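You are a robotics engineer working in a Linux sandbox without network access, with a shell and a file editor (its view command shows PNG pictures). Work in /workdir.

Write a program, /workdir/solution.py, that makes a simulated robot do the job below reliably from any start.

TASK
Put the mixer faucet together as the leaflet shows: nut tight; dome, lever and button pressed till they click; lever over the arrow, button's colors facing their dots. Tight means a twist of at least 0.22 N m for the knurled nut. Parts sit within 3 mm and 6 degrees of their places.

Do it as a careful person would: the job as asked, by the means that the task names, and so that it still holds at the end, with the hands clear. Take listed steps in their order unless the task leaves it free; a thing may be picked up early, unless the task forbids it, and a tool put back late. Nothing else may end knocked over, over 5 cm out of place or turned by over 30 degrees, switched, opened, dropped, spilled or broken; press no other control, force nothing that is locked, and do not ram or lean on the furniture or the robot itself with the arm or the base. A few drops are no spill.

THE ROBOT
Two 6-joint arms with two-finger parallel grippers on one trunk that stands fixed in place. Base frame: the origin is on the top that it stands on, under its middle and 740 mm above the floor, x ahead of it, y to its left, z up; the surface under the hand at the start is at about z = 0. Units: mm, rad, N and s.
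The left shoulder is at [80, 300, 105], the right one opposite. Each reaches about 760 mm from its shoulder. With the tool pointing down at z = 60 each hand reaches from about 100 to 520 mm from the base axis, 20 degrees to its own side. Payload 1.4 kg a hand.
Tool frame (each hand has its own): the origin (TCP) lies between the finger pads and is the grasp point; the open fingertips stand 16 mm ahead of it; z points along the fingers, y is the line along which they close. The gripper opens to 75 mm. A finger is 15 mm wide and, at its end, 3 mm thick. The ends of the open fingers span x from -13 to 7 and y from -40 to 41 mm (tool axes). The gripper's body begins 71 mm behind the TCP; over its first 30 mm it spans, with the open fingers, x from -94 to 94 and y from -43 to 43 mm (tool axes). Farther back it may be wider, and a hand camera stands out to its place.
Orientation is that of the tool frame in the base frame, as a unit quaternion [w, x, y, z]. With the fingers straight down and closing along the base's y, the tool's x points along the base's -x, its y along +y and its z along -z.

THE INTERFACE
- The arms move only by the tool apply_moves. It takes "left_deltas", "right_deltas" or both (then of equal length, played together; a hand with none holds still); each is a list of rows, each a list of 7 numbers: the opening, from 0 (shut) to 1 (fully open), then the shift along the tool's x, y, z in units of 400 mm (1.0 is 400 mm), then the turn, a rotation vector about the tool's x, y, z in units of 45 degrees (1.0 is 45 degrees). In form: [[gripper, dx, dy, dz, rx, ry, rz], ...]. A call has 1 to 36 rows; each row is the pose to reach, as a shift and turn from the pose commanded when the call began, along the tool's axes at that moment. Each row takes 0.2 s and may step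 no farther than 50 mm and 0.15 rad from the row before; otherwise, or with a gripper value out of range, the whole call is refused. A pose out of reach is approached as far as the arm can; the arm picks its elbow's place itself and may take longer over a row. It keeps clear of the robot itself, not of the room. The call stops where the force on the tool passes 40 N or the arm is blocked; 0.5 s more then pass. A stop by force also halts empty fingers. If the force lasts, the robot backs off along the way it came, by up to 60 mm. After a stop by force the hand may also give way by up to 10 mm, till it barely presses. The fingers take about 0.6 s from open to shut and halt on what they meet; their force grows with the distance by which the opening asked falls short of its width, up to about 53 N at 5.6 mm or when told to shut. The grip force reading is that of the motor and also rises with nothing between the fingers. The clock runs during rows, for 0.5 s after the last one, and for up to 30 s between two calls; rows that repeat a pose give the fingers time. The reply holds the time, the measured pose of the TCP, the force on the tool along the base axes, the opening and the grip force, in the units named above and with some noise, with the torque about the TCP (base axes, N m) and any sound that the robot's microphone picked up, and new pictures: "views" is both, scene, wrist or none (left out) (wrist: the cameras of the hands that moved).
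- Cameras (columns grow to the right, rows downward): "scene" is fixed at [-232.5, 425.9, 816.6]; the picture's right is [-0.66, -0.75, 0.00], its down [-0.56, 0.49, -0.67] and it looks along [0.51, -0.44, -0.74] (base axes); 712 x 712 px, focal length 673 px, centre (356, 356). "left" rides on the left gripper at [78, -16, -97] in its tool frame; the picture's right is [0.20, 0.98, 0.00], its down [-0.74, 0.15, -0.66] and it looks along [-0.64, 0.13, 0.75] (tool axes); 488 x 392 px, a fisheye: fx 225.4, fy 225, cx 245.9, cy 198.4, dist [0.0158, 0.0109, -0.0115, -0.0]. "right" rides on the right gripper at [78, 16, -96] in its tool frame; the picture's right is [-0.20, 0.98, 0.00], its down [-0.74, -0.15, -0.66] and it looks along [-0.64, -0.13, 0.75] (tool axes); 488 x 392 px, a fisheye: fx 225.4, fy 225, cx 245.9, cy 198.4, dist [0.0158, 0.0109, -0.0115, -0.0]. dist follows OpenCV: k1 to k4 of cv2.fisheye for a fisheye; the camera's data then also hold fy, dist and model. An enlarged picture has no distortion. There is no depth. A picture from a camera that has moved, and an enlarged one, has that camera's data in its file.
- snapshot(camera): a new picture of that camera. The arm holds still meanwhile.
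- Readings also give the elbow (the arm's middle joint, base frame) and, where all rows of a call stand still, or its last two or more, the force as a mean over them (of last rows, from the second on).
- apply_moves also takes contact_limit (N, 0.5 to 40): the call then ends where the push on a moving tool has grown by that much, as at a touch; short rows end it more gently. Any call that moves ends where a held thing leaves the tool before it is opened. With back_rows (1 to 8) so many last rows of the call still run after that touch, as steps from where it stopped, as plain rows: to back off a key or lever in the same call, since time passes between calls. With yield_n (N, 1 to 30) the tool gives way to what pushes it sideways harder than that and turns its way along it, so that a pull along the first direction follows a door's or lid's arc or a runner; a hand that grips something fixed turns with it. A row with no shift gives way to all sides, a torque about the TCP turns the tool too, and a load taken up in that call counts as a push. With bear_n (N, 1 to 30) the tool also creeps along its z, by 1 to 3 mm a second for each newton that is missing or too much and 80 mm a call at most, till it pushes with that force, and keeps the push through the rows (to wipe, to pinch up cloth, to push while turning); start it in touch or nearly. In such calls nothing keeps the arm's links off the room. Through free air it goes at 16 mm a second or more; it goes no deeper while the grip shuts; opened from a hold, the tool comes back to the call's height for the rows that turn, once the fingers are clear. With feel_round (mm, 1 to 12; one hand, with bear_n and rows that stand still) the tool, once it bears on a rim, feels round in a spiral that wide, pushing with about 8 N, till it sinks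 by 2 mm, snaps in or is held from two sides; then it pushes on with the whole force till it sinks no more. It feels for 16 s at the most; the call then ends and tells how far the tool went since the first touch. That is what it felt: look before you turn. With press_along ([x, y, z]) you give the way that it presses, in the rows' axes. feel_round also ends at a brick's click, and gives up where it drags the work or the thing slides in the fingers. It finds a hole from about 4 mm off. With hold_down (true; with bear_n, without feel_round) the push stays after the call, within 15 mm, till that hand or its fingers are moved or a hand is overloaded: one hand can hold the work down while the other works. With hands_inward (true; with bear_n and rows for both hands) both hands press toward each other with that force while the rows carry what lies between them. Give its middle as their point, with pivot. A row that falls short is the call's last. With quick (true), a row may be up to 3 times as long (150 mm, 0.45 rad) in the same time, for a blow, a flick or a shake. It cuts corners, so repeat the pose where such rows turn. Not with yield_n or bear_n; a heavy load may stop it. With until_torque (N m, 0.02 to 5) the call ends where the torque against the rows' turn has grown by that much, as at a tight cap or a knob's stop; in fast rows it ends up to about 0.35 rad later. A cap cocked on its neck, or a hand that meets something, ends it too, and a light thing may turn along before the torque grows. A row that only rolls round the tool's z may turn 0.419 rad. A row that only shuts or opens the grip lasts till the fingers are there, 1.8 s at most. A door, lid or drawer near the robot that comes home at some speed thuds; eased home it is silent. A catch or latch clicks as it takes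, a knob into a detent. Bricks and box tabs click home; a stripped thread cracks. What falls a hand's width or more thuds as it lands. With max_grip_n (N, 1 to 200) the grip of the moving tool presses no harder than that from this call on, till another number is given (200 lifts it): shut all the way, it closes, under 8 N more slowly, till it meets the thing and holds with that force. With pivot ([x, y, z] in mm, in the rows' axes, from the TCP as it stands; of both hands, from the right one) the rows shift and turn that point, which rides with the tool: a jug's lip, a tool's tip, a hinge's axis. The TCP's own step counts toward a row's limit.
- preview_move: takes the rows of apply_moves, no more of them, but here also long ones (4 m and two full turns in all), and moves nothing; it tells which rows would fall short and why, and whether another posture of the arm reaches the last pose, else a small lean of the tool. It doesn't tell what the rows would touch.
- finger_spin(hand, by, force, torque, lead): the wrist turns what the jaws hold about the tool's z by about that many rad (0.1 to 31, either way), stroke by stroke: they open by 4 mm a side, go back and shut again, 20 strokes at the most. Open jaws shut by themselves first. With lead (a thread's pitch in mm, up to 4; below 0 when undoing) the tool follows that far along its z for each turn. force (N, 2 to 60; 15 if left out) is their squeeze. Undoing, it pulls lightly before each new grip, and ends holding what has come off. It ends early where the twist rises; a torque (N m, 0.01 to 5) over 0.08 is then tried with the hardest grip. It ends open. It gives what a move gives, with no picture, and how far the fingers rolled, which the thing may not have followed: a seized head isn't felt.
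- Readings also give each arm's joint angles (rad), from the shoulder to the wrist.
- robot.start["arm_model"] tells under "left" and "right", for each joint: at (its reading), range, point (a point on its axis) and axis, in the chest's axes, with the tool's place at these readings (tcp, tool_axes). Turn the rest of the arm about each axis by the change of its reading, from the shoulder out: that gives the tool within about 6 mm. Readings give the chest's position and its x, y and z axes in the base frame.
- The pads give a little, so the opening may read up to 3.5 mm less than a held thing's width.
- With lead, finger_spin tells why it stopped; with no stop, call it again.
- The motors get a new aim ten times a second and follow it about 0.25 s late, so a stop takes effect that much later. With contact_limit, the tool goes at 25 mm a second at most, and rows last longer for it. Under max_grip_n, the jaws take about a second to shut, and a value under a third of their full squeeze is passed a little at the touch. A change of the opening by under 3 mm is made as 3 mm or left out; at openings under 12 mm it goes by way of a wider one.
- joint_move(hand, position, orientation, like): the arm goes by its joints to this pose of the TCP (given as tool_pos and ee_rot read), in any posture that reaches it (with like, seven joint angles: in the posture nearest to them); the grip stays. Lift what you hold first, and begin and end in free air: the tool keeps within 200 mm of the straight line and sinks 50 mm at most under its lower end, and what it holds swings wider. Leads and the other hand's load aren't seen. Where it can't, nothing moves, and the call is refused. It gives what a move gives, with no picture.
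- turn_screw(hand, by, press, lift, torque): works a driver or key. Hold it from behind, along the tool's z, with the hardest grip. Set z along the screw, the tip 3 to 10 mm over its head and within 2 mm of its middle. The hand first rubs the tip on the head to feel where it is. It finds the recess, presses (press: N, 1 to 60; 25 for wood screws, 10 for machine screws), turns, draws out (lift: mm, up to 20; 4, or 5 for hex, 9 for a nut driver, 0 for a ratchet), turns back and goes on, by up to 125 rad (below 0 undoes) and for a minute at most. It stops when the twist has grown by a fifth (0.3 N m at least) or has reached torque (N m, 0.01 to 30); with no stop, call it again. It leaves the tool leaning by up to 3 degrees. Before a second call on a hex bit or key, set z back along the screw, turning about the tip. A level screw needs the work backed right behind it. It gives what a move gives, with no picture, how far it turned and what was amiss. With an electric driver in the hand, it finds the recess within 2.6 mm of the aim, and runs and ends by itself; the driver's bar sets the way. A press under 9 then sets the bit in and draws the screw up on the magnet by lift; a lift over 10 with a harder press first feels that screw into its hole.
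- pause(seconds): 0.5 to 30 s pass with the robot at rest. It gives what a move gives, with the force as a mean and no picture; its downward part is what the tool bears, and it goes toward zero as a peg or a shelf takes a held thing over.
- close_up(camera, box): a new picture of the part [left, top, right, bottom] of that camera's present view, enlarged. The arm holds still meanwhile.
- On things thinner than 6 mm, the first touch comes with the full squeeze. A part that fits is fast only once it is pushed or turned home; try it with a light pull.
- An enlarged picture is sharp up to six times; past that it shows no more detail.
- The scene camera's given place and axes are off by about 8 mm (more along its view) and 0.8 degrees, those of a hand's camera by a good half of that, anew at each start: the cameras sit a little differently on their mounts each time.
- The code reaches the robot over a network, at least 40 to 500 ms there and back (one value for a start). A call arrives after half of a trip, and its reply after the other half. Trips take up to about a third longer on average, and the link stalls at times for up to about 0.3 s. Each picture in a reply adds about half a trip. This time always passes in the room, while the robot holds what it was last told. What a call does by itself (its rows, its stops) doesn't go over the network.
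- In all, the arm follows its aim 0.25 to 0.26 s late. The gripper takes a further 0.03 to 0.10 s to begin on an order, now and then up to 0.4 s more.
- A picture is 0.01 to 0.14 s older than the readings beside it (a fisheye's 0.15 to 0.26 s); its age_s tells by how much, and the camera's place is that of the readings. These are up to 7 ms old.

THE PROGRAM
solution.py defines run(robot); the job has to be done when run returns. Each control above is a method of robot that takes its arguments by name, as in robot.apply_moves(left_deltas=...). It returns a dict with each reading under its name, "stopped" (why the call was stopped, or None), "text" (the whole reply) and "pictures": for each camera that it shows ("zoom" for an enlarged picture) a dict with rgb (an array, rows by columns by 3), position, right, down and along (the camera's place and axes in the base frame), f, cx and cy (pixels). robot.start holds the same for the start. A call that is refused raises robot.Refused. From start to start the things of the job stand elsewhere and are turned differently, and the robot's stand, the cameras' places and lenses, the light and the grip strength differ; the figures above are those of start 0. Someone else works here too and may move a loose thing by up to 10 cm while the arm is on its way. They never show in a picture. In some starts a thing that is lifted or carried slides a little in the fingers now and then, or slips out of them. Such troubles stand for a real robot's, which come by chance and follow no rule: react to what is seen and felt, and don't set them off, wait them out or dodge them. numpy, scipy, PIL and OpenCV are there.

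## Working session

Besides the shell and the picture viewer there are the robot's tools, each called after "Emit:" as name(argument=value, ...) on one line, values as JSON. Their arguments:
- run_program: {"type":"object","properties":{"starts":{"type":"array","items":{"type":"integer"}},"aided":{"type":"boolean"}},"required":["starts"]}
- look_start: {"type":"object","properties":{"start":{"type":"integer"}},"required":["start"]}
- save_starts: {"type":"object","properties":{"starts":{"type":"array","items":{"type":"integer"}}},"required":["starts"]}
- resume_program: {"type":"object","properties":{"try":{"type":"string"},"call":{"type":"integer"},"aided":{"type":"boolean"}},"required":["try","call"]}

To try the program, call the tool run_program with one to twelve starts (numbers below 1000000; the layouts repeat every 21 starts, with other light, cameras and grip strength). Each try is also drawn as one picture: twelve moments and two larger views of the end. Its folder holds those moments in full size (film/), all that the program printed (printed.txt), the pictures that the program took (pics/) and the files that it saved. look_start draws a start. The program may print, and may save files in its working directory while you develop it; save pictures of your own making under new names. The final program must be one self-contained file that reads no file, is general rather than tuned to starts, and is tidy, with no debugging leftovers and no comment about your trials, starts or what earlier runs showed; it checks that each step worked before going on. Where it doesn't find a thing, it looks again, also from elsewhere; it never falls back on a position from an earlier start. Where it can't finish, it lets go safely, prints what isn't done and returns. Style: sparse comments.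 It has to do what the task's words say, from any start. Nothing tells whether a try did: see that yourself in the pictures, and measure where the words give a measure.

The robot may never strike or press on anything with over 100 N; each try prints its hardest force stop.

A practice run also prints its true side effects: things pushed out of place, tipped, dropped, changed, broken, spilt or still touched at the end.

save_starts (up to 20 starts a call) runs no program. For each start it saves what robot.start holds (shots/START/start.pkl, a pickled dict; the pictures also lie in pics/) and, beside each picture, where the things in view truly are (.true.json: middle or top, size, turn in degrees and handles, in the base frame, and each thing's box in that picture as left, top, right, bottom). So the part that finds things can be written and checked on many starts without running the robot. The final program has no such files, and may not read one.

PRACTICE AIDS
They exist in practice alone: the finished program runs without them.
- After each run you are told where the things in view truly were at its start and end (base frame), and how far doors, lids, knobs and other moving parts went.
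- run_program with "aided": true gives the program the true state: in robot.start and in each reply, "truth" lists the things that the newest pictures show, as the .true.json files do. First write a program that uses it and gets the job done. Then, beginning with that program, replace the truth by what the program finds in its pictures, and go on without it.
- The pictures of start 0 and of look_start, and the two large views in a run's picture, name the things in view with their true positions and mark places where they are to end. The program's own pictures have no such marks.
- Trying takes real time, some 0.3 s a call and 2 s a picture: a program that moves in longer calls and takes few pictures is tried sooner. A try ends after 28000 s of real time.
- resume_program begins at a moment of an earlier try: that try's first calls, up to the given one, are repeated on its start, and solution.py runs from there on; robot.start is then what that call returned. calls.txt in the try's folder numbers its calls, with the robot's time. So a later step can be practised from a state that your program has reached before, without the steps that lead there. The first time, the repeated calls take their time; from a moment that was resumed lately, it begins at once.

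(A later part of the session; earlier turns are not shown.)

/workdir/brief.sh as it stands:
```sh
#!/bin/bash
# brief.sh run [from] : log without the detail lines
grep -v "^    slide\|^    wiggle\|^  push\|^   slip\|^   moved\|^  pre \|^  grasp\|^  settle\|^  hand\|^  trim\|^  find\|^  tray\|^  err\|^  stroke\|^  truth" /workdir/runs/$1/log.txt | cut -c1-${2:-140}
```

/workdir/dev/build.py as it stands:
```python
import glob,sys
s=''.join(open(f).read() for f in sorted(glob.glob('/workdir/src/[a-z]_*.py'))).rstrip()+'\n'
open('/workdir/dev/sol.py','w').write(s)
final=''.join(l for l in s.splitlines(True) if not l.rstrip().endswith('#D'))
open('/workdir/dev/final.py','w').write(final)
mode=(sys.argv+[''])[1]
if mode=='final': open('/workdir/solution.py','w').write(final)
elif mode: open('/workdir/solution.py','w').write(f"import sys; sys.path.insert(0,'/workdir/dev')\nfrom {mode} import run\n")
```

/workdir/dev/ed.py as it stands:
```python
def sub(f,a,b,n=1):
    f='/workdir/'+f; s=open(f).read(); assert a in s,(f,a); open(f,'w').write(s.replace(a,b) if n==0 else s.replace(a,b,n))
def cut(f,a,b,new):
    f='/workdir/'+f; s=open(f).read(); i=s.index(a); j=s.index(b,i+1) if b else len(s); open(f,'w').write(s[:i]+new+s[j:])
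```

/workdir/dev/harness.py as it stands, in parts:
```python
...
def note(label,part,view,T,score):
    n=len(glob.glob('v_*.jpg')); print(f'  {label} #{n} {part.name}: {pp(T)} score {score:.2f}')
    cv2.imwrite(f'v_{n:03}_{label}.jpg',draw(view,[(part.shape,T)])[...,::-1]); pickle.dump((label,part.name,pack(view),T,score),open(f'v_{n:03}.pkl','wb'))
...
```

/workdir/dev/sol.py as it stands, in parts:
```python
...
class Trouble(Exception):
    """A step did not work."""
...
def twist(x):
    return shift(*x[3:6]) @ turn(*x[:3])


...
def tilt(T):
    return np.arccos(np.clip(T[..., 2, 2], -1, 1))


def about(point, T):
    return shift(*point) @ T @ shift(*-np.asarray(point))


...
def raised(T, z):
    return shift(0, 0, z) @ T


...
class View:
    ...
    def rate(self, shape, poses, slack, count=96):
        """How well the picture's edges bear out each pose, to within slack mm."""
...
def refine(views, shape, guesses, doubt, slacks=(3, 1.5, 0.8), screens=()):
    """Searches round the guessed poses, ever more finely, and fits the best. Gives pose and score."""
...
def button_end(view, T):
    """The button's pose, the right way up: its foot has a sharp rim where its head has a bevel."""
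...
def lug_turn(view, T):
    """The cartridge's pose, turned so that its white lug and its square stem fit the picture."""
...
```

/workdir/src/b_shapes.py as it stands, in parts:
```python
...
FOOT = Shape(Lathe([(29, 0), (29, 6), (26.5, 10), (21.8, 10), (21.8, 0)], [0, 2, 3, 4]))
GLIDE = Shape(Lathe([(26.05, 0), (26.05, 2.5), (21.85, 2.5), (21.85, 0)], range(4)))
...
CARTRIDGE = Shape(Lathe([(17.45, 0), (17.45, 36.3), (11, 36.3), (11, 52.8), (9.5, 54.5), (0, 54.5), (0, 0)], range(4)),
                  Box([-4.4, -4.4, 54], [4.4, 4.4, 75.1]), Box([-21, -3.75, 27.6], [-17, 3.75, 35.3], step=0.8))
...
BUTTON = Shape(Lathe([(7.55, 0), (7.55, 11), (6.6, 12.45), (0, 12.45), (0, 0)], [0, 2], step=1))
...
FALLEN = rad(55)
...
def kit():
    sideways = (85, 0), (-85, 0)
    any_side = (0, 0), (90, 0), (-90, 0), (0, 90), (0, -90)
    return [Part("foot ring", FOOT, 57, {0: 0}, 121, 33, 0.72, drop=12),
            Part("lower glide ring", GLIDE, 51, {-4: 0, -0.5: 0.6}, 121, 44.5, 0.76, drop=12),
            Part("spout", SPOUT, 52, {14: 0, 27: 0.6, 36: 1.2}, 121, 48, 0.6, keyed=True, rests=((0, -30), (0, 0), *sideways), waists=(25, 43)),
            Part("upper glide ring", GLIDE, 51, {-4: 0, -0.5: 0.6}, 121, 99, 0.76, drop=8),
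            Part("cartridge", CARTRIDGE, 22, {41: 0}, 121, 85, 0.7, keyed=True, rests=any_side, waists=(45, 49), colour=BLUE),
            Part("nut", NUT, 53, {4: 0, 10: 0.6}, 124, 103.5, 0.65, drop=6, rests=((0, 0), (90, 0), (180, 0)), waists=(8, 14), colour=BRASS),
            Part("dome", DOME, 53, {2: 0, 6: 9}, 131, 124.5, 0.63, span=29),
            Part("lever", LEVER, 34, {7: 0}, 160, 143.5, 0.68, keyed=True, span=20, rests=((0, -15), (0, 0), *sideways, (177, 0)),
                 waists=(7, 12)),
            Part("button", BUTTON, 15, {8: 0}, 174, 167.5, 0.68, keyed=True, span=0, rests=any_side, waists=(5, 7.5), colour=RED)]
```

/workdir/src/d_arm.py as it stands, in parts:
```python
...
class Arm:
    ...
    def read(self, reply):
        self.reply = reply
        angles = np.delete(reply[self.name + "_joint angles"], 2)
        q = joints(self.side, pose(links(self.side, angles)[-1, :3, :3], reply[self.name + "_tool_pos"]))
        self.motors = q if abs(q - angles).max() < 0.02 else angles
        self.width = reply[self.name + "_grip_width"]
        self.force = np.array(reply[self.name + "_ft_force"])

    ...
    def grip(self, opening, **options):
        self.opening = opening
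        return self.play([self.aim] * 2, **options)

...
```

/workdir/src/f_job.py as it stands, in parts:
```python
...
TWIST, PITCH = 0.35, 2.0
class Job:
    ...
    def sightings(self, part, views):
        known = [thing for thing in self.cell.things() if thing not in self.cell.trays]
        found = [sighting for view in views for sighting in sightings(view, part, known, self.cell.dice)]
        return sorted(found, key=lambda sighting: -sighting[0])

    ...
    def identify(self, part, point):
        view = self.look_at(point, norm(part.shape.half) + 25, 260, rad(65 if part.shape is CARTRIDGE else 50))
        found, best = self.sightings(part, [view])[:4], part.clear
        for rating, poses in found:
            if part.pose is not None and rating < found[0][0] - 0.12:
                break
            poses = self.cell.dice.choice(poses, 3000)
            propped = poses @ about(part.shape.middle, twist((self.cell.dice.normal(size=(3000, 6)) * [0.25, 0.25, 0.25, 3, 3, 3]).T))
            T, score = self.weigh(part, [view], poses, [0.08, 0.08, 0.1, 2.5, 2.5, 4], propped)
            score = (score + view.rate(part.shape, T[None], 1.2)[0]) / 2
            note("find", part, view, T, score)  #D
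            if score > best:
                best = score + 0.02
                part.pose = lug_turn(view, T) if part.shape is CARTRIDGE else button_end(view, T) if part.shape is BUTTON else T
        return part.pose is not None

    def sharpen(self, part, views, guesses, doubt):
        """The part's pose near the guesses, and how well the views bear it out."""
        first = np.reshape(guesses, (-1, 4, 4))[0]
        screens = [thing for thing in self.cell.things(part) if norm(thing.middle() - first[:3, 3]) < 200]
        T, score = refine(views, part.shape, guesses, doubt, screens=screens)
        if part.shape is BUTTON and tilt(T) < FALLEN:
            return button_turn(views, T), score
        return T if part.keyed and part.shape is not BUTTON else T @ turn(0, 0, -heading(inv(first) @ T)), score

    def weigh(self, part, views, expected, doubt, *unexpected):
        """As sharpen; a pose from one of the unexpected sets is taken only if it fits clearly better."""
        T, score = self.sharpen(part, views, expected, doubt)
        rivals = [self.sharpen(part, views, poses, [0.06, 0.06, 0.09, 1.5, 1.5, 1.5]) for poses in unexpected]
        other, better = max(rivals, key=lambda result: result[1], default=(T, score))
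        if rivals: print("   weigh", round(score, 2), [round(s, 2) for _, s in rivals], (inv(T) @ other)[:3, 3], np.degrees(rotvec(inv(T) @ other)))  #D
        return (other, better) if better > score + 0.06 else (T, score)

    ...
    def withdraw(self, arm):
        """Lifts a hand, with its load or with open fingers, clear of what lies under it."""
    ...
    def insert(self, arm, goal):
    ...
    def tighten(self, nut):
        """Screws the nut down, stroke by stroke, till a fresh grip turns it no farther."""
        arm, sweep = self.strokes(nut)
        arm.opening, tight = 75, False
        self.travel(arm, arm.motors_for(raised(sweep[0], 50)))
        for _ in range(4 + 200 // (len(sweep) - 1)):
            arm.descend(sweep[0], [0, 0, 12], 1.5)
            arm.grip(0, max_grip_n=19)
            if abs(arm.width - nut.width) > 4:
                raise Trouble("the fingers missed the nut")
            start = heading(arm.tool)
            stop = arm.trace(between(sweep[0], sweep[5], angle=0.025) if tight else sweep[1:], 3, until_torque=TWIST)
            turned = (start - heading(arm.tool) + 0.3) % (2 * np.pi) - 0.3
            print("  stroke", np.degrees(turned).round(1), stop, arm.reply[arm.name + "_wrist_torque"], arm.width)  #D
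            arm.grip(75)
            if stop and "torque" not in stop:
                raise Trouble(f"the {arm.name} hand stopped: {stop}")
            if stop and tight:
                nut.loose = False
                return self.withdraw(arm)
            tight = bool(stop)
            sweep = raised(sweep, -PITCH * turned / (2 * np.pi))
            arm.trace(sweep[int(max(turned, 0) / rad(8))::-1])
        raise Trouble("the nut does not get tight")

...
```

```bash
cd /workdir/dev; cat > /tmp/e.py <<'EOF'
import sys,re; sys.path.insert(0,'/workdir/dev')
from ed import *
cut('src/f_job.py','''        found, best = self.sightings(part, [view])[:4], part.clear''','    def sharpen(','''        found, best = self.sightings(part, [view])[:4], 0
        doubt, twin = [0.08, 0.08, 0.1, 2.5, 2.5, 4], {FOOT: GLIDE, GLIDE: FOOT}.get(part.shape)
        for rating, poses in found:
            if best and rating < found[0][0] - 0.12:
                break
            poses = self.cell.dice.choice(poses, 3000)
            propped = poses @ about(part.shape.middle, twist((self.cell.dice.normal(size=(3000, 6)) * [0.25, 0.25, 0.25, 3, 3, 3]).T))
            T, score = self.weigh(part, [view], poses, doubt, propped)
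            if twin and refine([view], twin, raised(T, np.array([-8, 0, 8])), doubt)[1] > score:
                continue
            score = (score + view.rate(part.shape, T[None], 1.2)[0]) / 2
            note("find", part, view, T, score)  #D
            merit = score - 0.05 * (tilt(T) > FALLEN)
            if score > part.clear and merit > best:
                best = merit
                part.pose = lug_turn(view, T) if part.shape is CARTRIDGE else button_end(view, T) if part.shape is BUTTON else T
        return best > 0

''')
sub('src/b_shapes.py','{-4: 0, -0.5: 0.6}','{-4: 0, -2.5: 0.3, -0.5: 1.5}',0)
sub('src/b_shapes.py','0.76, drop','0.74, drop',0)
sub('src/f_job.py','''            arm.grip(75)
            if stop and "torque" not in stop:
                raise Trouble(f"the {arm.name} hand stopped: {stop}")
            if stop and tight:
                nut.loose = False
                return self.withdraw(arm)
            tight = bool(stop)
''','''            resists = bool(stop) or arm.torque[2] > TWIST
            arm.grip(75)
            if stop and "torque" not in stop:
                raise Trouble(f"the {arm.name} hand stopped: {stop}")
            if resists and tight:
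                nut.loose = False
                return self.withdraw(arm)
            tight = resists
''')
sub('src/f_job.py','till a fresh grip turns it no farther.','till it resists the twist in two strokes running.')
sub('src/d_arm.py','''        self.force = np.array(reply[self.name + "_ft_force"])''','''        self.force, self.torque = np.array(reply[self.name + "_ft_force"]), np.array(reply[self.name + "_wrist_torque"])''')
EOF
python3 /tmp/e.py; python3 build.py full; python3 w20.py 043_start60/v_002 043_start60/v_004 043_start60/v_005 043_start51/v_000; grep -h "stroke" ../runs/0{36,39,43}*/log.txt | grep None | awk '{print $6}' | tr -d ']' | sort -n | uniq -c | tr '\n' ' '
```

```text
043_start60/v_002 foot ring 0.69 0 -> False [] 4
043_start60/v_004 foot ring 0.83 0 -> 0 [(0.82, 0, 0)] 2
043_start60/v_005 lower glid 0.91 0 -> 0 [(0.9, 0, 0)] 3
043_start51/v_000 foot ring 0.6 0 -> False [] 2
      2 -0.02       8 -0.01       9 0.0      12 0.01      15 0.02      16 0.03      23 0.04      19 0.05      16 0.06      10 0.07       7 0.08       3 0.09       3 0.1       1 0.4       1 0.52       1 0.55       1 0.56       1 0.61 
```

Emit:
run_program(starts=[64,65,66,67,68,69,70,71,73,74,77,82], aided=true)

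```text
start 64: the program ran to its end; ended at 1394 s after 636 calls; force stops 0; side effects: none; picture: runs/044_start64/film.png
truly, at the start (base frame, mm): foot ring middle [276.0, 94.0, 10.0], turned -89.0 degrees; glide ring middle [273.0, 270.0, 15.0], turned -89.0 degrees; glide ring middle [275.0, 182.0, 15.0], turned -89.0 degrees; swivel spout middle [359.0, 200.0, 57.0], turned -179.0 degrees; valve cartridge middle [332.0, -302.0, 42.0], turned 35.0 degrees; knurled nut middle [375.0, -382.0, 18.0], turned -65.0 degrees; dome cover middle [362.0, -486.0, 13.0], turned -90.0 degrees; faucet lever middle [243.0, -450.0, 17.0], turned 55.0 degrees; hot and cold button middle [247.0, -522.0, 11.0], turned 51.0 degrees; parts tray middle [317.0, 183.0, 37.0], turned -89.0 degrees; parts tray middle [320.0, -398.0, 11.0], turned -90.0 degrees; leaflet middle [572.0, -195.0, 133.0], turned -85.0 degrees; faucet block middle [315.0, -113.0, 61.0], turned -90.0 degrees
truly, at the end (base frame, mm): foot ring middle [315.0, -113.0, 38.0], turned -108.0 degrees; glide ring middle [315.0, -113.0, 102.0], turned -166.0 degrees; glide ring middle [316.0, -113.0, 46.0], turned -150.0 degrees; swivel spout middle [255.0, -116.0, 100.0], turned -88.0 degrees; knurled nut middle [315.0, -113.0, 118.0], turned -43.0 degrees; dome cover middle [315.0, -113.0, 134.0], turned -40.0 degrees; faucet lever middle [278.0, -113.0, 159.0], turned -90.0 degrees; hot and cold button middle [315.0, -113.0, 175.0], turned -90.0 degrees; parts tray middle [320.0, -398.0, 11.0], turned -90.0 degrees; parts tray middle [317.0, 183.0, 37.0], turned -89.0 degrees; faucet block middle [315.0, -113.0, 61.0], turned -90.0 degrees; leaflet middle [572.0, -195.0, 133.0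], turned -85.0 degrees

start 65: the program ran to its end; ended at 1763 s after 693 calls; force stops 0; side effects: none; picture: runs/044_start65/film.png
truly, at the start (base frame, mm): foot ring middle [294.0, 77.0, 10.0], turned -88.0 degrees; glide ring middle [288.0, 253.0, 15.0], turned -88.0 degrees; glide ring middle [157.0, 306.0, 2.0], turned -25.0 degrees; swivel spout middle [385.0, 150.0, 32.0], turned -81.0 degrees; valve cartridge middle [339.0, -323.0, 42.0], turned 143.0 degrees; knurled nut middle [357.0, -435.0, 18.0], turned -92.0 degrees; dome cover middle [354.0, -523.0, 13.0], turned -92.0 degrees; faucet lever middle [258.0, -447.0, 16.0], turned -23.0 degrees; hot and cold button middle [191.0, -450.0, 7.0], turned 81.0 degrees; parts tray middle [333.0, 167.0, 37.0], turned -88.0 degrees; parts tray middle [315.0, -434.0, 11.0], turned -92.0 degrees; faucet block middle [315.0, -163.0, 61.0], turned -90.0 degrees
truly, at the end (base frame, mm): foot ring middle [315.0, -163.0, 38.0], turned -70.0 degrees; glide ring middle [314.0, -163.0, 101.0], turned -159.0 degrees; glide ring middle [315.0, -163.0, 46.0], turned -70.0 degrees; swivel spout middle [255.0, -165.0, 100.0], turned -88.0 degrees; knurled nut middle [315.0, -163.0, 118.0], turned -83.0 degrees; dome cover middle [315.0, -163.0, 134.0], turned -22.0 degrees; faucet lever middle [278.0, -163.0, 159.0], turned -90.0 degrees; hot and cold button middle [315.0, -163.0, 174.0], turned -91.0 degrees; parts tray middle [315.0, -434.0, 11.0], turned -92.0 degrees; faucet block middle [315.0, -163.0, 61.0], turned -90.0 degrees; parts tray middle [333.0, 167.0, 37.0], turned -88.0 degrees; leaflet middle [559.0, -213.0, 133.0], turned -88.0 degrees

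start 66: the program ran to its end; ended at 1694 s after 573 calls; force stops 0; side effects: none; picture: runs/044_start66/film.png
truly, at the start (base frame, mm): foot ring middle [247.0, 360.0, 6.0], turned -166.0 degrees; glide ring middle [261.0, 237.0, 15.0], turned -94.0 degrees; glide ring middle [254.0, 149.0, 15.0], turned -94.0 degrees; swivel spout middle [374.0, 232.0, 31.0], turned 155.0 degrees; valve cartridge middle [321.0, -295.0, 42.0], turned 83.0 degrees; knurled nut middle [339.0, -394.0, 18.0], turned -177.0 degrees; dome cover middle [373.0, -489.0, 13.0], turned -123.0 degrees; faucet lever middle [278.0, -451.0, 19.0], turned 0.0 degrees; hot and cold button middle [226.0, -447.0, 7.0], turned 46.0 degrees; parts tray middle [296.0, 146.0, 37.0], turned -94.0 degrees; parts tray middle [320.0, -398.0, 11.0], turned -90.0 degrees; leaflet middle [560.0, -61.0, 133.0], turned -89.0 degrees; faucet block middle [315.0, -113.0, 61.0], turned -90.0 degrees
truly, at the end (base frame, mm): foot ring middle [315.0, -113.0, 38.0], turned 149.0 degrees; glide ring middle [314.0, -114.0, 101.0], turned -149.0 degrees; glide ring middle [315.0, -113.0, 46.0], turned -151.0 degrees; swivel spout middle [255.0, -114.0, 100.0], turned -89.0 degrees; valve cartridge middle [314.0, -113.0, 123.0], turned -91.0 degrees; knurled nut middle [315.0, -113.0, 118.0], turned -152.0 degrees; dome cover middle [318.0, -443.0, 13.0], turned -74.0 degrees; faucet lever middle [278.0, -451.0, 19.0], turned 0.0 degrees; hot and cold button middle [226.0, -447.0, 7.0], turned 46.0 degrees; parts tray middle [320.0, -398.0, 11.0], turned -90.0 degrees; parts tray middle [295.0, 147.0, 37.0], turned -94.0 degrees; faucet block middle [315.0, -113.0, 61.0], turned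 -90.0 degrees

start 67: the program ran to its end; ended at 1355 s after 731 calls; force stops 0; side effects: none; picture: runs/044_start67/film.png
truly, at the start (base frame, mm): foot ring middle [177.0, 396.0, 6.0], turned 97.0 degrees; glide ring middle [294.0, 435.0, 15.0], turned -92.0 degrees; glide ring middle [292.0, 347.0, 15.0], turned -92.0 degrees; swivel spout middle [376.0, 360.0, 57.0], turned 178.0 degrees; valve cartridge middle [333.0, -116.0, 42.0], turned -146.0 degrees; knurled nut middle [363.0, -198.0, 18.0], turned -87.0 degrees; dome cover middle [368.0, -286.0, 13.0], turned -87.0 degrees; faucet lever middle [235.0, -137.0, 12.0], turned -125.0 degrees; hot and cold button middle [111.0, -180.0, 7.0], turned 58.0 degrees; parts tray middle [334.0, 346.0, 37.0], turned -92.0 degrees; parts tray middle [321.0, -201.0, 11.0], turned -87.0 degrees; leaflet middle [542.0, 150.0, 133.0], turned -90.0 degrees; faucet block middle [315.0, 87.0, 61.0], turned -90.0 degrees
truly, at the end (base frame, mm): foot ring middle [315.0, 86.0, 38.0], turned 63.0 degrees; glide ring middle [314.0, 87.0, 101.0], turned -126.0 degrees; glide ring middle [315.0, 87.0, 46.0], turned -137.0 degrees; swivel spout middle [255.0, 87.0, 100.0], turned -90.0 degrees; knurled nut middle [315.0, 87.0, 118.0], turned -28.0 degrees; dome cover middle [315.0, 87.0, 134.0], turned 7.0 degrees; faucet lever middle [277.0, 87.0, 159.0], turned -90.0 degrees; hot and cold button middle [315.0, 87.0, 174.0], turned -91.0 degrees; parts tray middle [334.0, 346.0, 37.0], turned -92.0 degrees; parts tray middle [321.0, -201.0, 11.0], turned -87.0 degrees; faucet block middle [315.0, 87.0, 61.0], turned -90.0 degrees; leaflet middle [542.0, 150.0, 133.0], turned -90.0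 degrees

start 68: the program ran to its end; ended at 1865 s after 649 calls; force stops 0; side effects: none; picture: runs/044_start68/film.png
truly, at the start (base frame, mm): foot ring middle [184.0, 225.0, 6.0], turned -69.0 degrees; glide ring middle [294.0, 380.0, 15.0], turned -90.0 degrees; glide ring middle [293.0, 292.0, 15.0], turned -90.0 degrees; swivel spout middle [377.0, 307.0, 57.0], turned 180.0 degrees; valve cartridge middle [302.0, -189.0, 42.0], turned 145.0 degrees; knurled nut middle [357.0, -277.0, 18.0], turned -162.0 degrees; dome cover middle [376.0, -400.0, 13.0], turned 89.0 degrees; faucet lever middle [273.0, -371.0, 15.0], turned -70.0 degrees; hot and cold button middle [173.0, -227.0, 7.0], turned -64.0 degrees; parts tray middle [335.0, 292.0, 37.0], turned -90.0 degrees; parts tray middle [320.0, -298.0, 11.0], turned -90.0 degrees; leaflet middle [556.0, -89.0, 133.0], turned -79.0 degrees; faucet block middle [315.0, -13.0, 61.0], turned -90.0 degrees
truly, at the end (base frame, mm): foot ring middle [315.0, -13.0, 38.0], turned -151.0 degrees; glide ring middle [315.0, -13.0, 101.0], turned -108.0 degrees; glide ring middle [316.0, -13.0, 46.0], turned -122.0 degrees; swivel spout middle [255.0, -14.0, 100.0], turned -89.0 degrees; knurled nut middle [315.0, -13.0, 118.0], turned -133.0 degrees; dome cover middle [315.0, -13.0, 134.0], turned 148.0 degrees; faucet lever middle [277.0, -13.0, 159.0], turned -90.0 degrees; hot and cold button middle [315.0, -13.0, 174.0], turned -90.0 degrees; parts tray middle [335.0, 292.0, 37.0], turned -90.0 degrees; parts tray middle [320.0, -298.0, 11.0], turned -90.0 degrees

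start 69: the program ran to its end; ended at 1323 s after 398 calls; force stops 0; side effects: none; picture: runs/044_start69/film.png
truly, at the start (base frame, mm): foot ring middle [121.0, 91.0, 6.0], turned 37.0 degrees; glide ring middle [293.0, 283.0, 15.0], turned -90.0 degrees; glide ring middle [293.0, 195.0, 15.0], turned -90.0 degrees; swivel spout middle [441.0, 289.0, 27.0], turned 123.0 degrees; valve cartridge middle [316.0, -322.0, 42.0], turned 164.0 degrees; knurled nut middle [374.0, -400.0, 18.0], turned -87.0 degrees; dome cover middle [379.0, -488.0, 13.0], turned -87.0 degrees; faucet lever middle [246.0, -481.0, 17.0], turned 76.0 degrees; hot and cold button middle [195.0, -383.0, 7.0], turned 147.0 degrees; parts tray middle [335.0, 196.0, 37.0], turned -90.0 degrees; parts tray middle [332.0, -402.0, 11.0], turned -87.0 degrees; leaflet middle [559.0, -48.0, 133.0], turned -91.0 degrees; faucet block middle [315.0, -113.0, 61.0], turned -90.0 degrees
truly, at the end (base frame, mm): foot ring middle [315.0, -113.0, 39.0], turned 89.0 degrees; glide ring middle [315.0, -113.0, 46.0], turned -170.0 degrees; glide ring middle [293.0, 195.0, 15.0], turned -90.0 degrees; swivel spout middle [156.0, -185.0, 20.0], turned -70.0 degrees; valve cartridge middle [316.0, -322.0, 42.0], turned 164.0 degrees; knurled nut middle [374.0, -400.0, 18.0], turned -87.0 degrees; dome cover middle [379.0, -488.0, 13.0], turned -87.0 degrees; faucet lever middle [246.0, -481.0, 17.0], turned 76.0 degrees; hot and cold button middle [195.0, -383.0, 7.0], turned 147.0 degrees; parts tray middle [332.0, -402.0, 11.0], turned -87.0 degrees; parts tray middle [335.0, 196.0, 37.0], turned -90.0 degrees; faucet block middle [315.0, -113.0, 61.0], turned -90.0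 degrees

start 70: the program ran to its end; ended at 1513 s after 335 calls; force stops 0; side effects: faucet spout is still touched; picture: runs/044_start70/film.png
truly, at the start (base frame, mm): foot ring middle [170.0, 84.0, 6.0], turned 100.0 degrees; glide ring middle [278.0, 260.0, 15.0], turned -90.0 degrees; glide ring middle [278.0, 172.0, 15.0], turned -90.0 degrees; swivel spout middle [397.0, 244.0, 30.0], turned -40.0 degrees; valve cartridge middle [321.0, -299.0, 42.0], turned 70.0 degrees; knurled nut middle [346.0, -383.0, 18.0], turned -92.0 degrees; dome cover middle [342.0, -470.0, 13.0], turned -92.0 degrees; faucet lever middle [223.0, -414.0, 11.0], turned 59.0 degrees; hot and cold button middle [237.0, -489.0, 11.0], turned -110.0 degrees; parts tray middle [320.0, 172.0, 37.0], turned -90.0 degrees; parts tray middle [304.0, -381.0, 11.0], turned -92.0 degrees; faucet block middle [315.0, -113.0, 61.0], turned -90.0 degrees
truly, at the end (base frame, mm): foot ring middle [315.0, -113.0, 39.0], turned -20.0 degrees; glide ring middle [278.0, 260.0, 15.0], turned -90.0 degrees; glide ring middle [315.0, -113.0, 46.0], turned -151.0 degrees; swivel spout middle [282.0, 382.0, 204.0], turned 174.0 degrees; valve cartridge middle [321.0, -299.0, 42.0], turned 70.0 degrees; knurled nut middle [346.0, -383.0, 18.0], turned -92.0 degrees; dome cover middle [342.0, -470.0, 13.0], turned -92.0 degrees; faucet lever middle [223.0, -414.0, 11.0], turned 59.0 degrees; hot and cold button middle [237.0, -489.0, 11.0], turned -110.0 degrees; parts tray middle [304.0, -381.0, 11.0], turned -92.0 degrees; parts tray middle [320.0, 172.0, 37.0], turned -90.0 degrees; faucet block middle [315.0, -113.0, 61.0], turned -90.0 degrees; leaflet middle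 [566.0, -169.0, 133.0], turned -84.0 degrees

start 71: the program ran to its end; ended at 2154 s after 768 calls; force stops 0; side effects: none; picture: runs/044_start71/film.png
truly, at the start (base frame, mm): foot ring middle [148.0, 479.0, 6.0], turned -2.0 degrees; glide ring middle [297.0, 483.0, 15.0], turned -94.0 degrees; glide ring middle [291.0, 396.0, 15.0], turned -94.0 degrees; swivel spout middle [376.0, 405.0, 57.0], turned 176.0 degrees; valve cartridge middle [338.0, -151.0, 42.0], turned -52.0 degrees; knurled nut middle [369.0, -216.0, 18.0], turned -88.0 degrees; dome cover middle [386.0, -318.0, 13.0], turned 34.0 degrees; faucet lever middle [286.0, -271.0, 19.0], turned 2.0 degrees; hot and cold button middle [255.0, -160.0, 11.0], turned 66.0 degrees; parts tray middle [327.0, -217.0, 11.0], turned -88.0 degrees; parts tray middle [333.0, 393.0, 37.0], turned -94.0 degrees; faucet block middle [315.0, 87.0, 61.0], turned -90.0 degrees; leaflet middle [553.0, 40.0, 133.0], turned -93.0 degrees
truly, at the end (base frame, mm): foot ring middle [315.0, 87.0, 38.0], turned -13.0 degrees; glide ring middle [315.0, 86.0, 101.0], turned -117.0 degrees; glide ring middle [315.0, 86.0, 46.0], turned -139.0 degrees; swivel spout middle [255.0, 87.0, 100.0], turned -90.0 degrees; knurled nut middle [315.0, 87.0, 118.0], turned -62.0 degrees; dome cover middle [315.0, 87.0, 134.0], turned 113.0 degrees; faucet lever middle [277.0, 87.0, 159.0], turned -90.0 degrees; hot and cold button middle [315.0, 87.0, 174.0], turned -90.0 degrees; parts tray middle [333.0, 393.0, 37.0], turned -94.0 degrees; parts tray middle [330.0, -217.0, 11.0], turned -87.0 degrees; faucet block middle [315.0, 87.0, 61.0], turned -90.0 degrees

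start 73: the program ran to its end; ended at 1739 s after 623 calls; force stops 0; side effects: none; picture: runs/044_start73/film.png
truly, at the start (base frame, mm): glide ring middle [278.0, 260.0, 15.0], turned -90.0 degrees; glide ring middle [278.0, 172.0, 15.0], turned -90.0 degrees; swivel spout middle [341.0, 52.0, 31.0], turned 65.0 degrees; valve cartridge middle [372.0, -313.0, 42.0], turned -94.0 degrees; knurled nut middle [319.0, -377.0, 18.0], turned -87.0 degrees; dome cover middle [322.0, -472.0, 13.0], turned -48.0 degrees; faucet lever middle [229.0, -450.0, 12.0], turned 23.0 degrees; hot and cold button middle [296.0, -300.0, 11.0], turned 4.0 degrees; parts tray middle [320.0, 172.0, 37.0], turned -90.0 degrees; parts tray middle [325.0, -398.0, 11.0], turned -94.0 degrees; leaflet middle [561.0, -179.0, 133.0], turned -93.0 degrees; faucet block middle [315.0, -113.0, 61.0], turned -90.0 degrees
truly, at the end (base frame, mm): foot ring middle [315.0, -113.0, 38.0], turned -91.0 degrees; glide ring middle [315.0, -113.0, 46.0], turned 178.0 degrees; glide ring middle [315.0, -113.0, 101.0], turned -132.0 degrees; swivel spout middle [255.0, -112.0, 100.0], turned -91.0 degrees; knurled nut middle [315.0, -113.0, 118.0], turned -87.0 degrees; dome cover middle [315.0, -113.0, 134.0], turned -32.0 degrees; faucet lever middle [277.0, -113.0, 159.0], turned -90.0 degrees; hot and cold button middle [315.0, -114.0, 175.0], turned -91.0 degrees; parts tray middle [325.0, -398.0, 11.0], turned -94.0 degrees; parts tray middle [320.0, 172.0, 37.0], turned -90.0 degrees; faucet block middle [315.0, -113.0, 61.0], turned -90.0 degrees; leaflet middle [561.0, -179.0, 133.0], turned -93.0 degrees

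start 74: the program ran to its end; ended at 1586 s after 658 calls; force stops 0; side effects: none; picture: runs/044_start74/film.png
truly, at the start (base frame, mm): foot ring middle [191.0, 238.0, 6.0], turned 64.0 degrees; glide ring middle [282.0, 185.0, 15.0], turned -89.0 degrees; glide ring middle [283.0, 97.0, 15.0], turned -89.0 degrees; swivel spout middle [367.0, 114.0, 57.0], turned -179.0 degrees; valve cartridge middle [337.0, -415.0, 42.0], turned -2.0 degrees; knurled nut middle [374.0, -499.0, 18.0], turned -94.0 degrees; dome cover middle [369.0, -587.0, 13.0], turned -94.0 degrees; faucet lever middle [176.0, -557.0, 9.0], turned 7.0 degrees; hot and cold button middle [227.0, -431.0, 7.0], turned 62.0 degrees; parts tray middle [332.0, -496.0, 11.0], turned -94.0 degrees; parts tray middle [325.0, 98.0, 37.0], turned -89.0 degrees; leaflet middle [563.0, -55.0, 133.0], turned -95.0 degrees; faucet block middle [315.0, -163.0, 61.0], turned -90.0 degrees
truly, at the end (base frame, mm): foot ring middle [315.0, -163.0, 38.0], turned 25.0 degrees; glide ring middle [315.0, -164.0, 101.0], turned -83.0 degrees; glide ring middle [315.0, -163.0, 46.0], turned -65.0 degrees; swivel spout middle [255.0, -162.0, 100.0], turned -91.0 degrees; knurled nut middle [315.0, -163.0, 118.0], turned -58.0 degrees; dome cover middle [315.0, -163.0, 134.0], turned -38.0 degrees; faucet lever middle [277.0, -163.0, 159.0], turned -90.0 degrees; hot and cold button middle [315.0, -163.0, 175.0], turned -90.0 degrees; parts tray middle [332.0, -496.0, 11.0], turned -94.0 degrees; faucet block middle [315.0, -163.0, 61.0], turned -90.0 degrees; parts tray middle [325.0, 98.0, 37.0], turned -89.0 degrees

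start 77: the program ran to its end; ended at 1838 s after 681 calls; force stops 0; side effects: none; picture: runs/044_start77/film.png
truly, at the start (base frame, mm): foot ring middle [206.0, 394.0, 6.0], turned 20.0 degrees; glide ring middle [259.0, 469.0, 15.0], turned -73.0 degrees; glide ring middle [285.0, 385.0, 15.0], turned -73.0 degrees; swivel spout middle [380.0, 422.0, 32.0], turned -171.0 degrees; valve cartridge middle [314.0, -161.0, 42.0], turned 86.0 degrees; knurled nut middle [370.0, -211.0, 18.0], turned -93.0 degrees; dome cover middle [370.0, -315.0, 13.0], turned 45.0 degrees; faucet lever middle [122.0, -91.0, 9.0], turned -140.0 degrees; hot and cold button middle [142.0, -178.0, 7.0], turned 3.0 degrees; parts tray middle [325.0, 398.0, 37.0], turned -73.0 degrees; parts tray middle [328.0, -208.0, 11.0], turned -93.0 degrees; faucet block middle [315.0, 87.0, 61.0], turned -90.0 degrees; leaflet middle [573.0, 119.0, 133.0], turned -86.0 degrees
truly, at the end (base frame, mm): foot ring middle [315.0, 88.0, 38.0], turned 94.0 degrees; glide ring middle [315.0, 87.0, 101.0], turned -110.0 degrees; glide ring middle [315.0, 87.0, 46.0], turned -148.0 degrees; swivel spout middle [255.0, 86.0, 100.0], turned -90.0 degrees; knurled nut middle [315.0, 87.0, 118.0], turned -58.0 degrees; dome cover middle [315.0, 87.0, 134.0], turned 29.0 degrees; faucet lever middle [277.0, 87.0, 159.0], turned -90.0 degrees; hot and cold button middle [315.0, 87.0, 174.0], turned -88.0 degrees; parts tray middle [324.0, 397.0, 37.0], turned -72.0 degrees; parts tray middle [328.0, -208.0, 11.0], turned -93.0 degrees; faucet block middle [315.0, 87.0, 61.0], turned -90.0 degrees

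start 82: the program did not end by itself; ended at 265 s after 80 calls; force stops 0; side effects: none; picture: runs/044_start82/film.png
truly, at the start (base frame, mm): foot ring middle [147.0, 71.0, 6.0], turned 91.0 degrees; glide ring middle [281.0, 270.0, 15.0], turned -88.0 degrees; glide ring middle [284.0, 182.0, 15.0], turned -88.0 degrees; swivel spout middle [367.0, 200.0, 57.0], turned -178.0 degrees; valve cartridge middle [336.0, -295.0, 42.0], turned -77.0 degrees; knurled nut middle [378.0, -375.0, 18.0], turned -94.0 degrees; dome cover middle [371.0, -463.0, 13.0], turned -94.0 degrees; faucet lever middle [290.0, -452.0, 19.0], turned 24.0 degrees; hot and cold button middle [227.0, -345.0, 7.0], turned 120.0 degrees; parts tray middle [336.0, -372.0, 11.0], turned -94.0 degrees; parts tray middle [326.0, 183.0, 37.0], turned -88.0 degrees; faucet block middle [315.0, -113.0, 61.0], turned -90.0 degrees; leaflet middle [536.0, 9.0, 133.0], turned -88.0 degrees
truly, at the end (base frame, mm): foot ring middle [147.0, 71.0, 6.0], turned 91.0 degrees; glide ring middle [281.0, 270.0, 15.0], turned -88.0 degrees; glide ring middle [284.0, 182.0, 15.0], turned -88.0 degrees; swivel spout middle [367.0, 200.0, 57.0], turned -178.0 degrees; valve cartridge middle [336.0, -295.0, 42.0], turned -77.0 degrees; knurled nut middle [378.0, -375.0, 18.0], turned -94.0 degrees; dome cover middle [371.0, -463.0, 13.0], turned -94.0 degrees; faucet lever middle [290.0, -452.0, 19.0], turned 24.0 degrees; hot and cold button middle [227.0, -345.0, 7.0], turned 120.0 degrees; parts tray middle [326.0, 183.0, 37.0], turned -88.0 degrees; parts tray middle [336.0, -372.0, 11.0], turned -94.0 degrees; leaflet middle [536.0, 9.0, 133.0], turned -88.0 degrees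; faucet block middle [315.0, -113.0, 61.0], turned -90.0 degrees
```

```bash
cd /workdir; echo == 82; tail -n 12 runs/044_start82/printed.txt | cut -c1-200; tail -n 4 runs/044_start82/log.txt | cut -c1-160; for s in 66 69 70; do echo "=== $s"; ./brief.sh 044_start$s 150 | grep -v "^  seat\|^   weigh\|calibrated\|torque grew" | tail -n 26; done
```

```text
== 82
   weigh 0.89 [0.88] [ 0.59  0.15 -0.68] [ 0.05 -0.33 -9.04]
  find #0 foot ring: [-169.76  183.67    1.3 ] yaw -114.1 tilt 0.1 score 0.89
   weigh 0.82 [0.82] [ 0.29 -0.17 -0.41] [  0.14  -0.34 -13.38]
  find #1 lower glide ring: [-31.03 294.89  12.89] yaw -44.1 tilt 0.5 score 0.86
=== 66
== CKPT call 95 t=372.7 real=851 wait=250 pics=42 rss=364 found
foot ring left 2.7 spare 15 h 4.0 [ 0.  0. 45.] yaw -90.0 tilt 0.0 lean 43.0
== CKPT call 112 t=412.1 real=902 wait=282 pics=46 rss=364 hover foot ring
== CKPT call 132 t=446.6 real=944 wait=318 pics=50 rss=364 done foot ring
lower glide ring left 2.7 spare 15 h -1.0 [ 0.   0.  56.5] yaw 10.0 tilt 0.0 lean 29.0
== CKPT call 150 t=479.9 real=995 wait=349 pics=54 rss=364 hover lower glide ring
== CKPT call 180 t=528.7 real=1061 wait=408 pics=58 rss=364 done lower glide ring
spout left 5.6 spare 15 h 19.0 [-0. -0. 48.] yaw 60.0 tilt 0.0 lean 50.0
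== CKPT call 199 t=575.9 real=1124 wait=452 pics=62 rss=364 hover spout
== CKPT call 251 t=686.5 real=1289 wait=581 pics=71 rss=364 done spout
upper glide ring left 3.7 spare 15 h -0.0 [  0.  -0. 107.] yaw 0.0 tilt 0.0 lean 22.0
== CKPT call 269 t=723.9 real=1331 wait=608 pics=75 rss=377 hover upper glide ring
== CKPT call 282 t=747.2 real=1369 wait=632 pics=79 rss=377 done upper glide ring
cartridge right 7.9 spare 15 h 43.0 [ 0.  0. 85.] yaw 0.0 tilt 0.0 lean -20.0
== CKPT call 301 t=793.7 real=1419 wait=663 pics=83 rss=377 hover cartridge
== CKPT call 320 t=831.8 real=1469 wait=701 pics=87 rss=377 done cartridge
nut right 2.2 spare 15 h 7.0 [ -0.   -0.  109.5] yaw -40.0 tilt 0.0 lean 29.0
== CKPT call 339 t=867.3 real=1514 wait=730 pics=91 rss=377 hover nut
== CKPT call 407 t=1097.7 real=1818 wait=1024 pics=97 rss=377 done nut
dome right 6.8 spare 15 h 5.0 [ -0.   -0.  124.5] yaw 30.0 tilt 0.0 lean 29.0
   [424] stopped in row 6 (right hand): the held thing left the tool; the commanded pose is now the measured one
dome: the dome slipped out
Stopped: the dome is not found. Not mounted: dome, lever, button
END 1693.6 2559.5044796466827
=== 69
== CKPT call 129 t=489.6 real=1087 wait=474 pics=55 rss=351 found
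foot ring left 2.8 spare 15 h 4.0 [ 0. -0. 45.] yaw -30.0 tilt 0.0 lean 43.0
== CKPT call 148 t=523.5 real=1124 wait=500 pics=59 rss=351 hover foot ring
== CKPT call 176 t=558.9 real=1172 wait=542 pics=63 rss=352 done foot ring
lower glide ring left 2.9 spare 15 h -1.0 [ 0.  -0.  56.5] yaw 170.0 tilt 0.0 lean 29.0
== CKPT call 194 t=589.1 real=1217 wait=568 pics=67 rss=414 hover lower glide ring
== CKPT call 211 t=613.7 real=1258 wait=598 pics=71 rss=414 done lower glide ring
spout left 8.7 spare 15 h 44.0 [-95.   135.    19.97] yaw -165.7 tilt 40.5 lean 80.0
spout left 7.4 spare 15 h 45.0 [-125.      0.     33.65] yaw 109.2 tilt 79.9 lean 72.0
Stopped: the spout is not found. Not mounted: spout, upper glide ring, cartridge, nut, dome, lever, button
END 1323.2 2381.6906564235687
=== 70
spout left 15.8 spare 15 h 48.0 [-125.      0.     26.67] yaw -17.9 tilt 90.2 lean 40.0
spout: the left arm finds no way
spout left 15.9 spare 15 h 48.0 [-125.      0.     26.67] yaw -17.9 tilt 90.2 lean 40.0
spout: the left arm finds no way
spout left 15.8 spare 15 h 48.0 [-125.      0.     26.67] yaw -17.9 tilt 90.2 lean 40.0
spout: the left arm finds no way
spout left 15.8 spare 15 h 48.0 [-125.      0.     26.67] yaw -17.9 tilt 90.2 lean 40.0
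spout: the left arm finds no way
spout left 15.8 spare 15 h 48.0 [-125.      0.     26.67] yaw -17.9 tilt 90.2 lean 40.0
spout: the left arm finds no way
spout left 15.8 spare 15 h 48.0 [-125.      0.     26.67] yaw -17.9 tilt 90.2 lean 40.0
spout: the left arm finds no way
spout left 15.8 spare 15 h 48.0 [-125.      0.     26.67] yaw -17.9 tilt 90.2 lean 40.0
spout: the left arm finds no way
spout left 15.8 spare 15 h 48.0 [-125.      0.     26.67] yaw -17.9 tilt 90.2 lean 40.0
spout: the left arm finds no way
spout left 15.8 spare 15 h 48.0 [-125.      0.     26.67] yaw -17.9 tilt 90.2 lean 40.0
spout: the left arm finds no way
spout left 15.8 spare 15 h 48.0 [-125.      0.     26.67] yaw -17.9 tilt 90.2 lean 40.0
spout: the left arm finds no way
spout left 15.9 spare 15 h 48.0 [-125.      0.     26.67] yaw -17.9 tilt 90.2 lean 40.0
spout: the left arm finds no way
spout left 15.8 spare 15 h 48.0 [-125.      0.     26.67] yaw -17.9 tilt 90.2 lean 40.0
spout: the left arm finds no way
Stopped: the spout is not in its place. Not mounted: spout, upper glide ring, cartridge, nut, dome, lever, button
END 1512.7 2544.599766731262
```

```bash
cd /workdir; ls -la runs/044_start82 | head -20; tail -n 3 runs/044_start82/calls.txt; cat runs/044_start82/printed.txt | tail; cat runs/044_start82/log.txt | cut -c1-140 | head -20; echo; sed -n '/dome slipped/,$p' runs/044_start66/log.txt | grep -v "weigh\|seat" | cut -c1-120; echo;  sed -n '/done lower/,$p' runs/044_start69/log.txt | grep -v "weigh\|seat" | cut -c1-130 | head -32; echo;  sed -n '/done lower/,$p' runs/044_start70/log.txt | grep -v "seat" | cut -c1-130 | head -22
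```

```text
total 12784
drwxr-xr-x   4 agent agent    4096 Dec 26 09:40 .
drwxr-xr-x 108 agent agent    4096 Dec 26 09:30 ..
-rw-r--r--   1 agent agent    1682 Jan  1  1970 calls.txt
-rw-r--r--   1 agent agent 1018032 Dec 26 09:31 ck_102.7.pkl
drwxr-xr-x   2 agent agent    4096 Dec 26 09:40 film
-rw-r--r--   1 agent agent 1246768 Jan  1  1970 film.png
-rw-r--r--   1 agent agent     591 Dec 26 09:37 log.txt
drwxr-xr-x   2 agent agent    4096 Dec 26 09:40 pics
-rw-r--r--   1 agent agent       0 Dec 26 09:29 printed.txt
-rw-r--r--   1 agent agent      67 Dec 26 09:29 solution.py
-rw-r--r--   1 agent agent 8576291 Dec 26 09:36 tiles.pkl
-rw-r--r--   1 agent agent  953317 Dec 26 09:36 v_000.pkl
-rw-r--r--   1 agent agent  148887 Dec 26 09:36 v_000_find.jpg
-rw-r--r--   1 agent agent  953324 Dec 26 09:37 v_001.pkl
-rw-r--r--   1 agent agent  154038 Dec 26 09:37 v_001_find.jpg
78 264.1 s apply_moves
79 264.9 s apply_moves
80 265.0 s close_up
left arm calibrated to 0.3 mm
right arm calibrated to 0.3 mm
== CKPT call 45 t=102.7 real=144 wait=93 pics=22 rss=341 calibrated
  tray [  9.28 297.43  -0.05] yaw 1.9 tilt 0.1 ['[ 11. 296.   0.] yaw 2.0 tilt 0.0']
  tray [  21.09 -259.43    0.13] yaw -4.0 tilt 0.0 ['[  21. -259.    0.] yaw -4.0 tilt 0.0']
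   weigh 0.89 [0.88] [ 0.59  0.15 -0.68] [ 0.05 -0.33 -9.04]
  find #0 foot ring: [-169.76  183.67    1.3 ] yaw -114.1 tilt 0.1 score 0.89
   weigh 0.82 [0.82] [ 0.29 -0.17 -0.41] [  0.14  -0.34 -13.38]
  find #1 lower glide ring: [-31.03 294.89  12.89] yaw -44.1 tilt 0.5 score 0.86

dome: the dome slipped out
  find #58 dome: [   1.94 -333.11   11.18] yaw 9.4 tilt 13.3 score 0.56
  tray [-19.07 260.49  -0.21] yaw -3.8 tilt 0.0 ['[-19. 259.   0.] yaw -4.0 tilt 0.0']
  tray [   7.34 -286.85    0.4 ] yaw 0.7 tilt 0.0 ['[   5. -285.    0.] yaw 0.0 tilt 0.0']
  find #62 dome: [   4.24 -332.57   10.74] yaw 21.0 tilt 13.7 score 0.53
  find #63 dome: [   2.83 -334.5     9.52] yaw 135.4 tilt 12.6 score 0.53
  find #64 dome: [170.56 216.67   4.1 ] yaw -13.9 tilt 1.1 score 0.28
  tray [-20.59 260.34  -0.42] yaw -4.1 tilt 0.1 ['[-19. 259.   0.] yaw -4.0 tilt 0.0']
  tray [   7.17 -282.53   -0.  ] yaw 0.3 tilt 0.1 ['[   5. -285.    0.] yaw 0.0 tilt 0.0']
  find #68 dome: [   3.05 -338.5     5.86] yaw 43.0 tilt 6.6 score 0.43
  find #69 dome: [178.71  15.02   7.49] yaw 93.9 tilt 6.2 score 0.29
  tray [-19.45 260.53   0.14] yaw -3.9 tilt 0.1 ['[-19. 259.   0.] yaw -4.0 tilt 0.0']
  tray [   5.19 -284.8     0.14] yaw 1.2 tilt 0.1 ['[   5. -285.    0.] yaw 0.0 tilt 0.0']
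  find #73 dome: [   1.87 -335.34    8.55] yaw 8.9 tilt 7.1 score 0.51
Stopped: the dome is not found. Not mounted: dome, lever, button
END 1693.6 2559.5044796466827

== CKPT call 211 t=613.7 real=1258 wait=598 pics=71 rss=414 done lower glide ring
spout left 8.7 spare 15 h 44.0 [-95.   135.    19.97] yaw -165.7 tilt 40.5 lean 80.0
  pre #44 spout: [ 72.88 344.62  33.94] yaw -90.5 tilt 80.0 score 0.70
  pre #45 spout: [ 73.12 344.14  33.66] yaw -90.5 tilt 79.9 score 0.74
  pre #46 spout: [ 73.11 342.73  33.22] yaw -90.8 tilt 79.9 score 0.74
  grasp miss [-0.86 -0.21 -1.61] width 51.0 [ 1.3 -0.4  2.9]
  hand #47 spout: [-104.73  150.17   76.81] yaw -159.7 tilt 52.0 score 0.72
   moved in hand [ 1.4  -3.22 -1.5 ] [-6.95 -3.92  0.31]
spout left 7.4 spare 15 h 45.0 [-125.      0.     33.65] yaw 109.2 tilt 79.9 lean 72.0
  hand #48 spout: [-121.35    8.9   106.98] yaw 110.8 tilt 81.3 score 0.70
   moved in hand [0.95 0.8  0.06] [ 0.07  0.11 -0.16]
  find #49 spout: [-134.77   13.85   39.1 ] yaw 112.1 tilt 94.5 score 0.52
  find #50 spout: [-126.78  -43.21   26.11] yaw 98.8 tilt 85.6 score 0.28
  find #51 spout: [-180.2  -103.51   29.35] yaw -104.0 tilt 77.4 score 0.34
  find #52 spout: [-131.66   17.96   50.59] yaw 113.6 tilt 93.0 score 0.46
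  find #53 spout: [-191.24 -261.78   27.3 ] yaw 126.3 tilt 80.6 score 0.32
  find #54 spout: [-171.21 -137.29    7.26] yaw -90.7 tilt 4.0 score 0.31
  find #55 spout: [-230.04 -315.25    6.49] yaw -96.7 tilt 3.5 score 0.28
  find #56 spout: [-135.7     7.86   41.67] yaw 112.0 tilt 90.6 score 0.56
  find #57 spout: [-130.09    7.98   42.95] yaw 111.7 tilt 90.0 score 0.57
  find #58 spout: [-171.87  -99.51   31.48] yaw -99.4 tilt 87.1 score 0.35
  find #59 spout: [-149.81 -105.81    5.34] yaw -92.7 tilt 2.2 score 0.31
  find #60 spout: [-212.89 -186.95   31.07] yaw -77.8 tilt 82.6 score 0.29
  tray [ 19.14 308.18  -0.18] yaw 0.3 tilt 0.1 ['[ 20. 309.   0.] yaw 0.0 tilt 0.0']
  tray [  17.18 -289.91    0.05] yaw 3.4 tilt 0.0 ['[  17. -289.    0.] yaw 3.0 tilt 0.0']
  find #64 spout: [-131.81    0.31   25.12] yaw 110.5 tilt 90.8 score 0.57
  find #65 spout: [-212.45  -78.52   34.97] yaw 71.6 tilt 86.9 score 0.37
  find #66 spout: [-174.87 -191.5    15.42] yaw -99.8 tilt 28.2 score 0.29
  find #67 spout: [-156.93 -133.5   -15.42] yaw -98.4 tilt 5.0 score 0.36
  find #68 spout: [-129.9     6.9    33.97] yaw 110.5 tilt 89.9 score 0.47
  find #69 spout: [-203.42  -83.08   13.88] yaw -106.3 tilt 77.2 score 0.36
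  find #70 spout: [-177.33 -158.38    4.28] yaw -101.3 tilt 2.1 score 0.29

== CKPT call 180 t=603.2 real=1139 wait=481 pics=58 rss=362 done lower glide ring
spout left 4.7 spare 15 h 30.0 [ 0. -0. 48.] yaw -0.0 tilt 0.0 lean 29.0
  pre #25 spout: [132.87 419.51  13.18] yaw 49.5 tilt 29.7 score 0.66
  pre #26 spout: [135.62 421.06  11.97] yaw 47.7 tilt 29.4 score 0.76
  pre #27 spout: [156.84 388.42  13.77] yaw 25.3 tilt 27.2 score 0.24
spout: the spout is no longer there
   weigh 0.62 [0.59] [-3.26  3.69 -1.28] [4.12 0.35 1.42]
  find #28 spout: [144.03 401.44  28.41] yaw 20.5 tilt 85.4 score 0.58
   weigh 0.37 [0.39] [-14.15   3.86  11.75] [ 5.17 -7.76  4.68]
  find #29 spout: [139.3  377.38   6.77] yaw 36.9 tilt 5.1 score 0.38
   weigh 0.31 [0.26] [ 2.28 -9.22  4.9 ] [ 16.22   0.09 -15.83]
  find #30 spout: [177.86 413.32   2.31] yaw 44.6 tilt 1.9 score 0.23
   weigh 0.36 [0.4] [ 6.59  1.72 12.7 ] [ 6.1  -3.23 -1.55]
  find #31 spout: [122.97 358.79   4.26] yaw 46.1 tilt 1.6 score 0.34
   weigh 0.54 [0.59] [ 3.06 -0.34 -2.8 ] [ 3.61  0.7  -1.39]
  find #32 spout: [142.16 399.88  31.14] yaw 20.8 tilt 87.7 score 0.51
   weigh 0.35 [0.37] [ 8.71 -0.57  3.69] [  2.43 -22.19   3.45]
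  find #33 spout: [140.67 382.32   5.41] yaw 46.3 tilt 5.7 score 0.35
   weigh 0.35 [0.38] [-17.18  13.46   1.12] [13.14  2.24 -0.78]
  find #34 spout: [185.74 402.33   5.2 ] yaw 32.8 tilt 4.5 score 0.23
   weigh 0.34 [0.37] [  6.25   1.88 -17.83] [ 6.42 11.33 -8.07]
  find #35 spout: [140.21 377.01  16.74] yaw 52.2 tilt 31.1 score 0.32
```

```bash
cd /workdir; free -m; cat /sys/fs/cgroup/memory.events /sys/fs/cgroup/memory.max /sys/fs/cgroup/memory.peak 2>&1 | head -12; dmesg 2>/dev/null | tail -3; python3 - <<'EOF'
import cv2,numpy as np,glob
a=[cv2.resize(cv2.imread(glob.glob(f'/workdir/runs/044_start{n}_*.jpg')[0]),(500,500)) for n in ('70/v_025','70/v_026','70/v_027','70/v_028','69/v_057','66/v_058')]
cv2.imwrite('/tmp/m.jpg',np.vstack([np.hstack(a[:3]),np.hstack(a[3:])]))
EOF
```

```text
               total        used        free      shared  buff/cache   available
Mem:            3984         378        2846          13        1007        3606
Swap:              0           0           0
cat: /sys/fs/cgroup/memory.events: No such file or directory
cat: /sys/fs/cgroup/memory.max: No such file or directory
cat: /sys/fs/cgroup/memory.peak: No such file or directory
```

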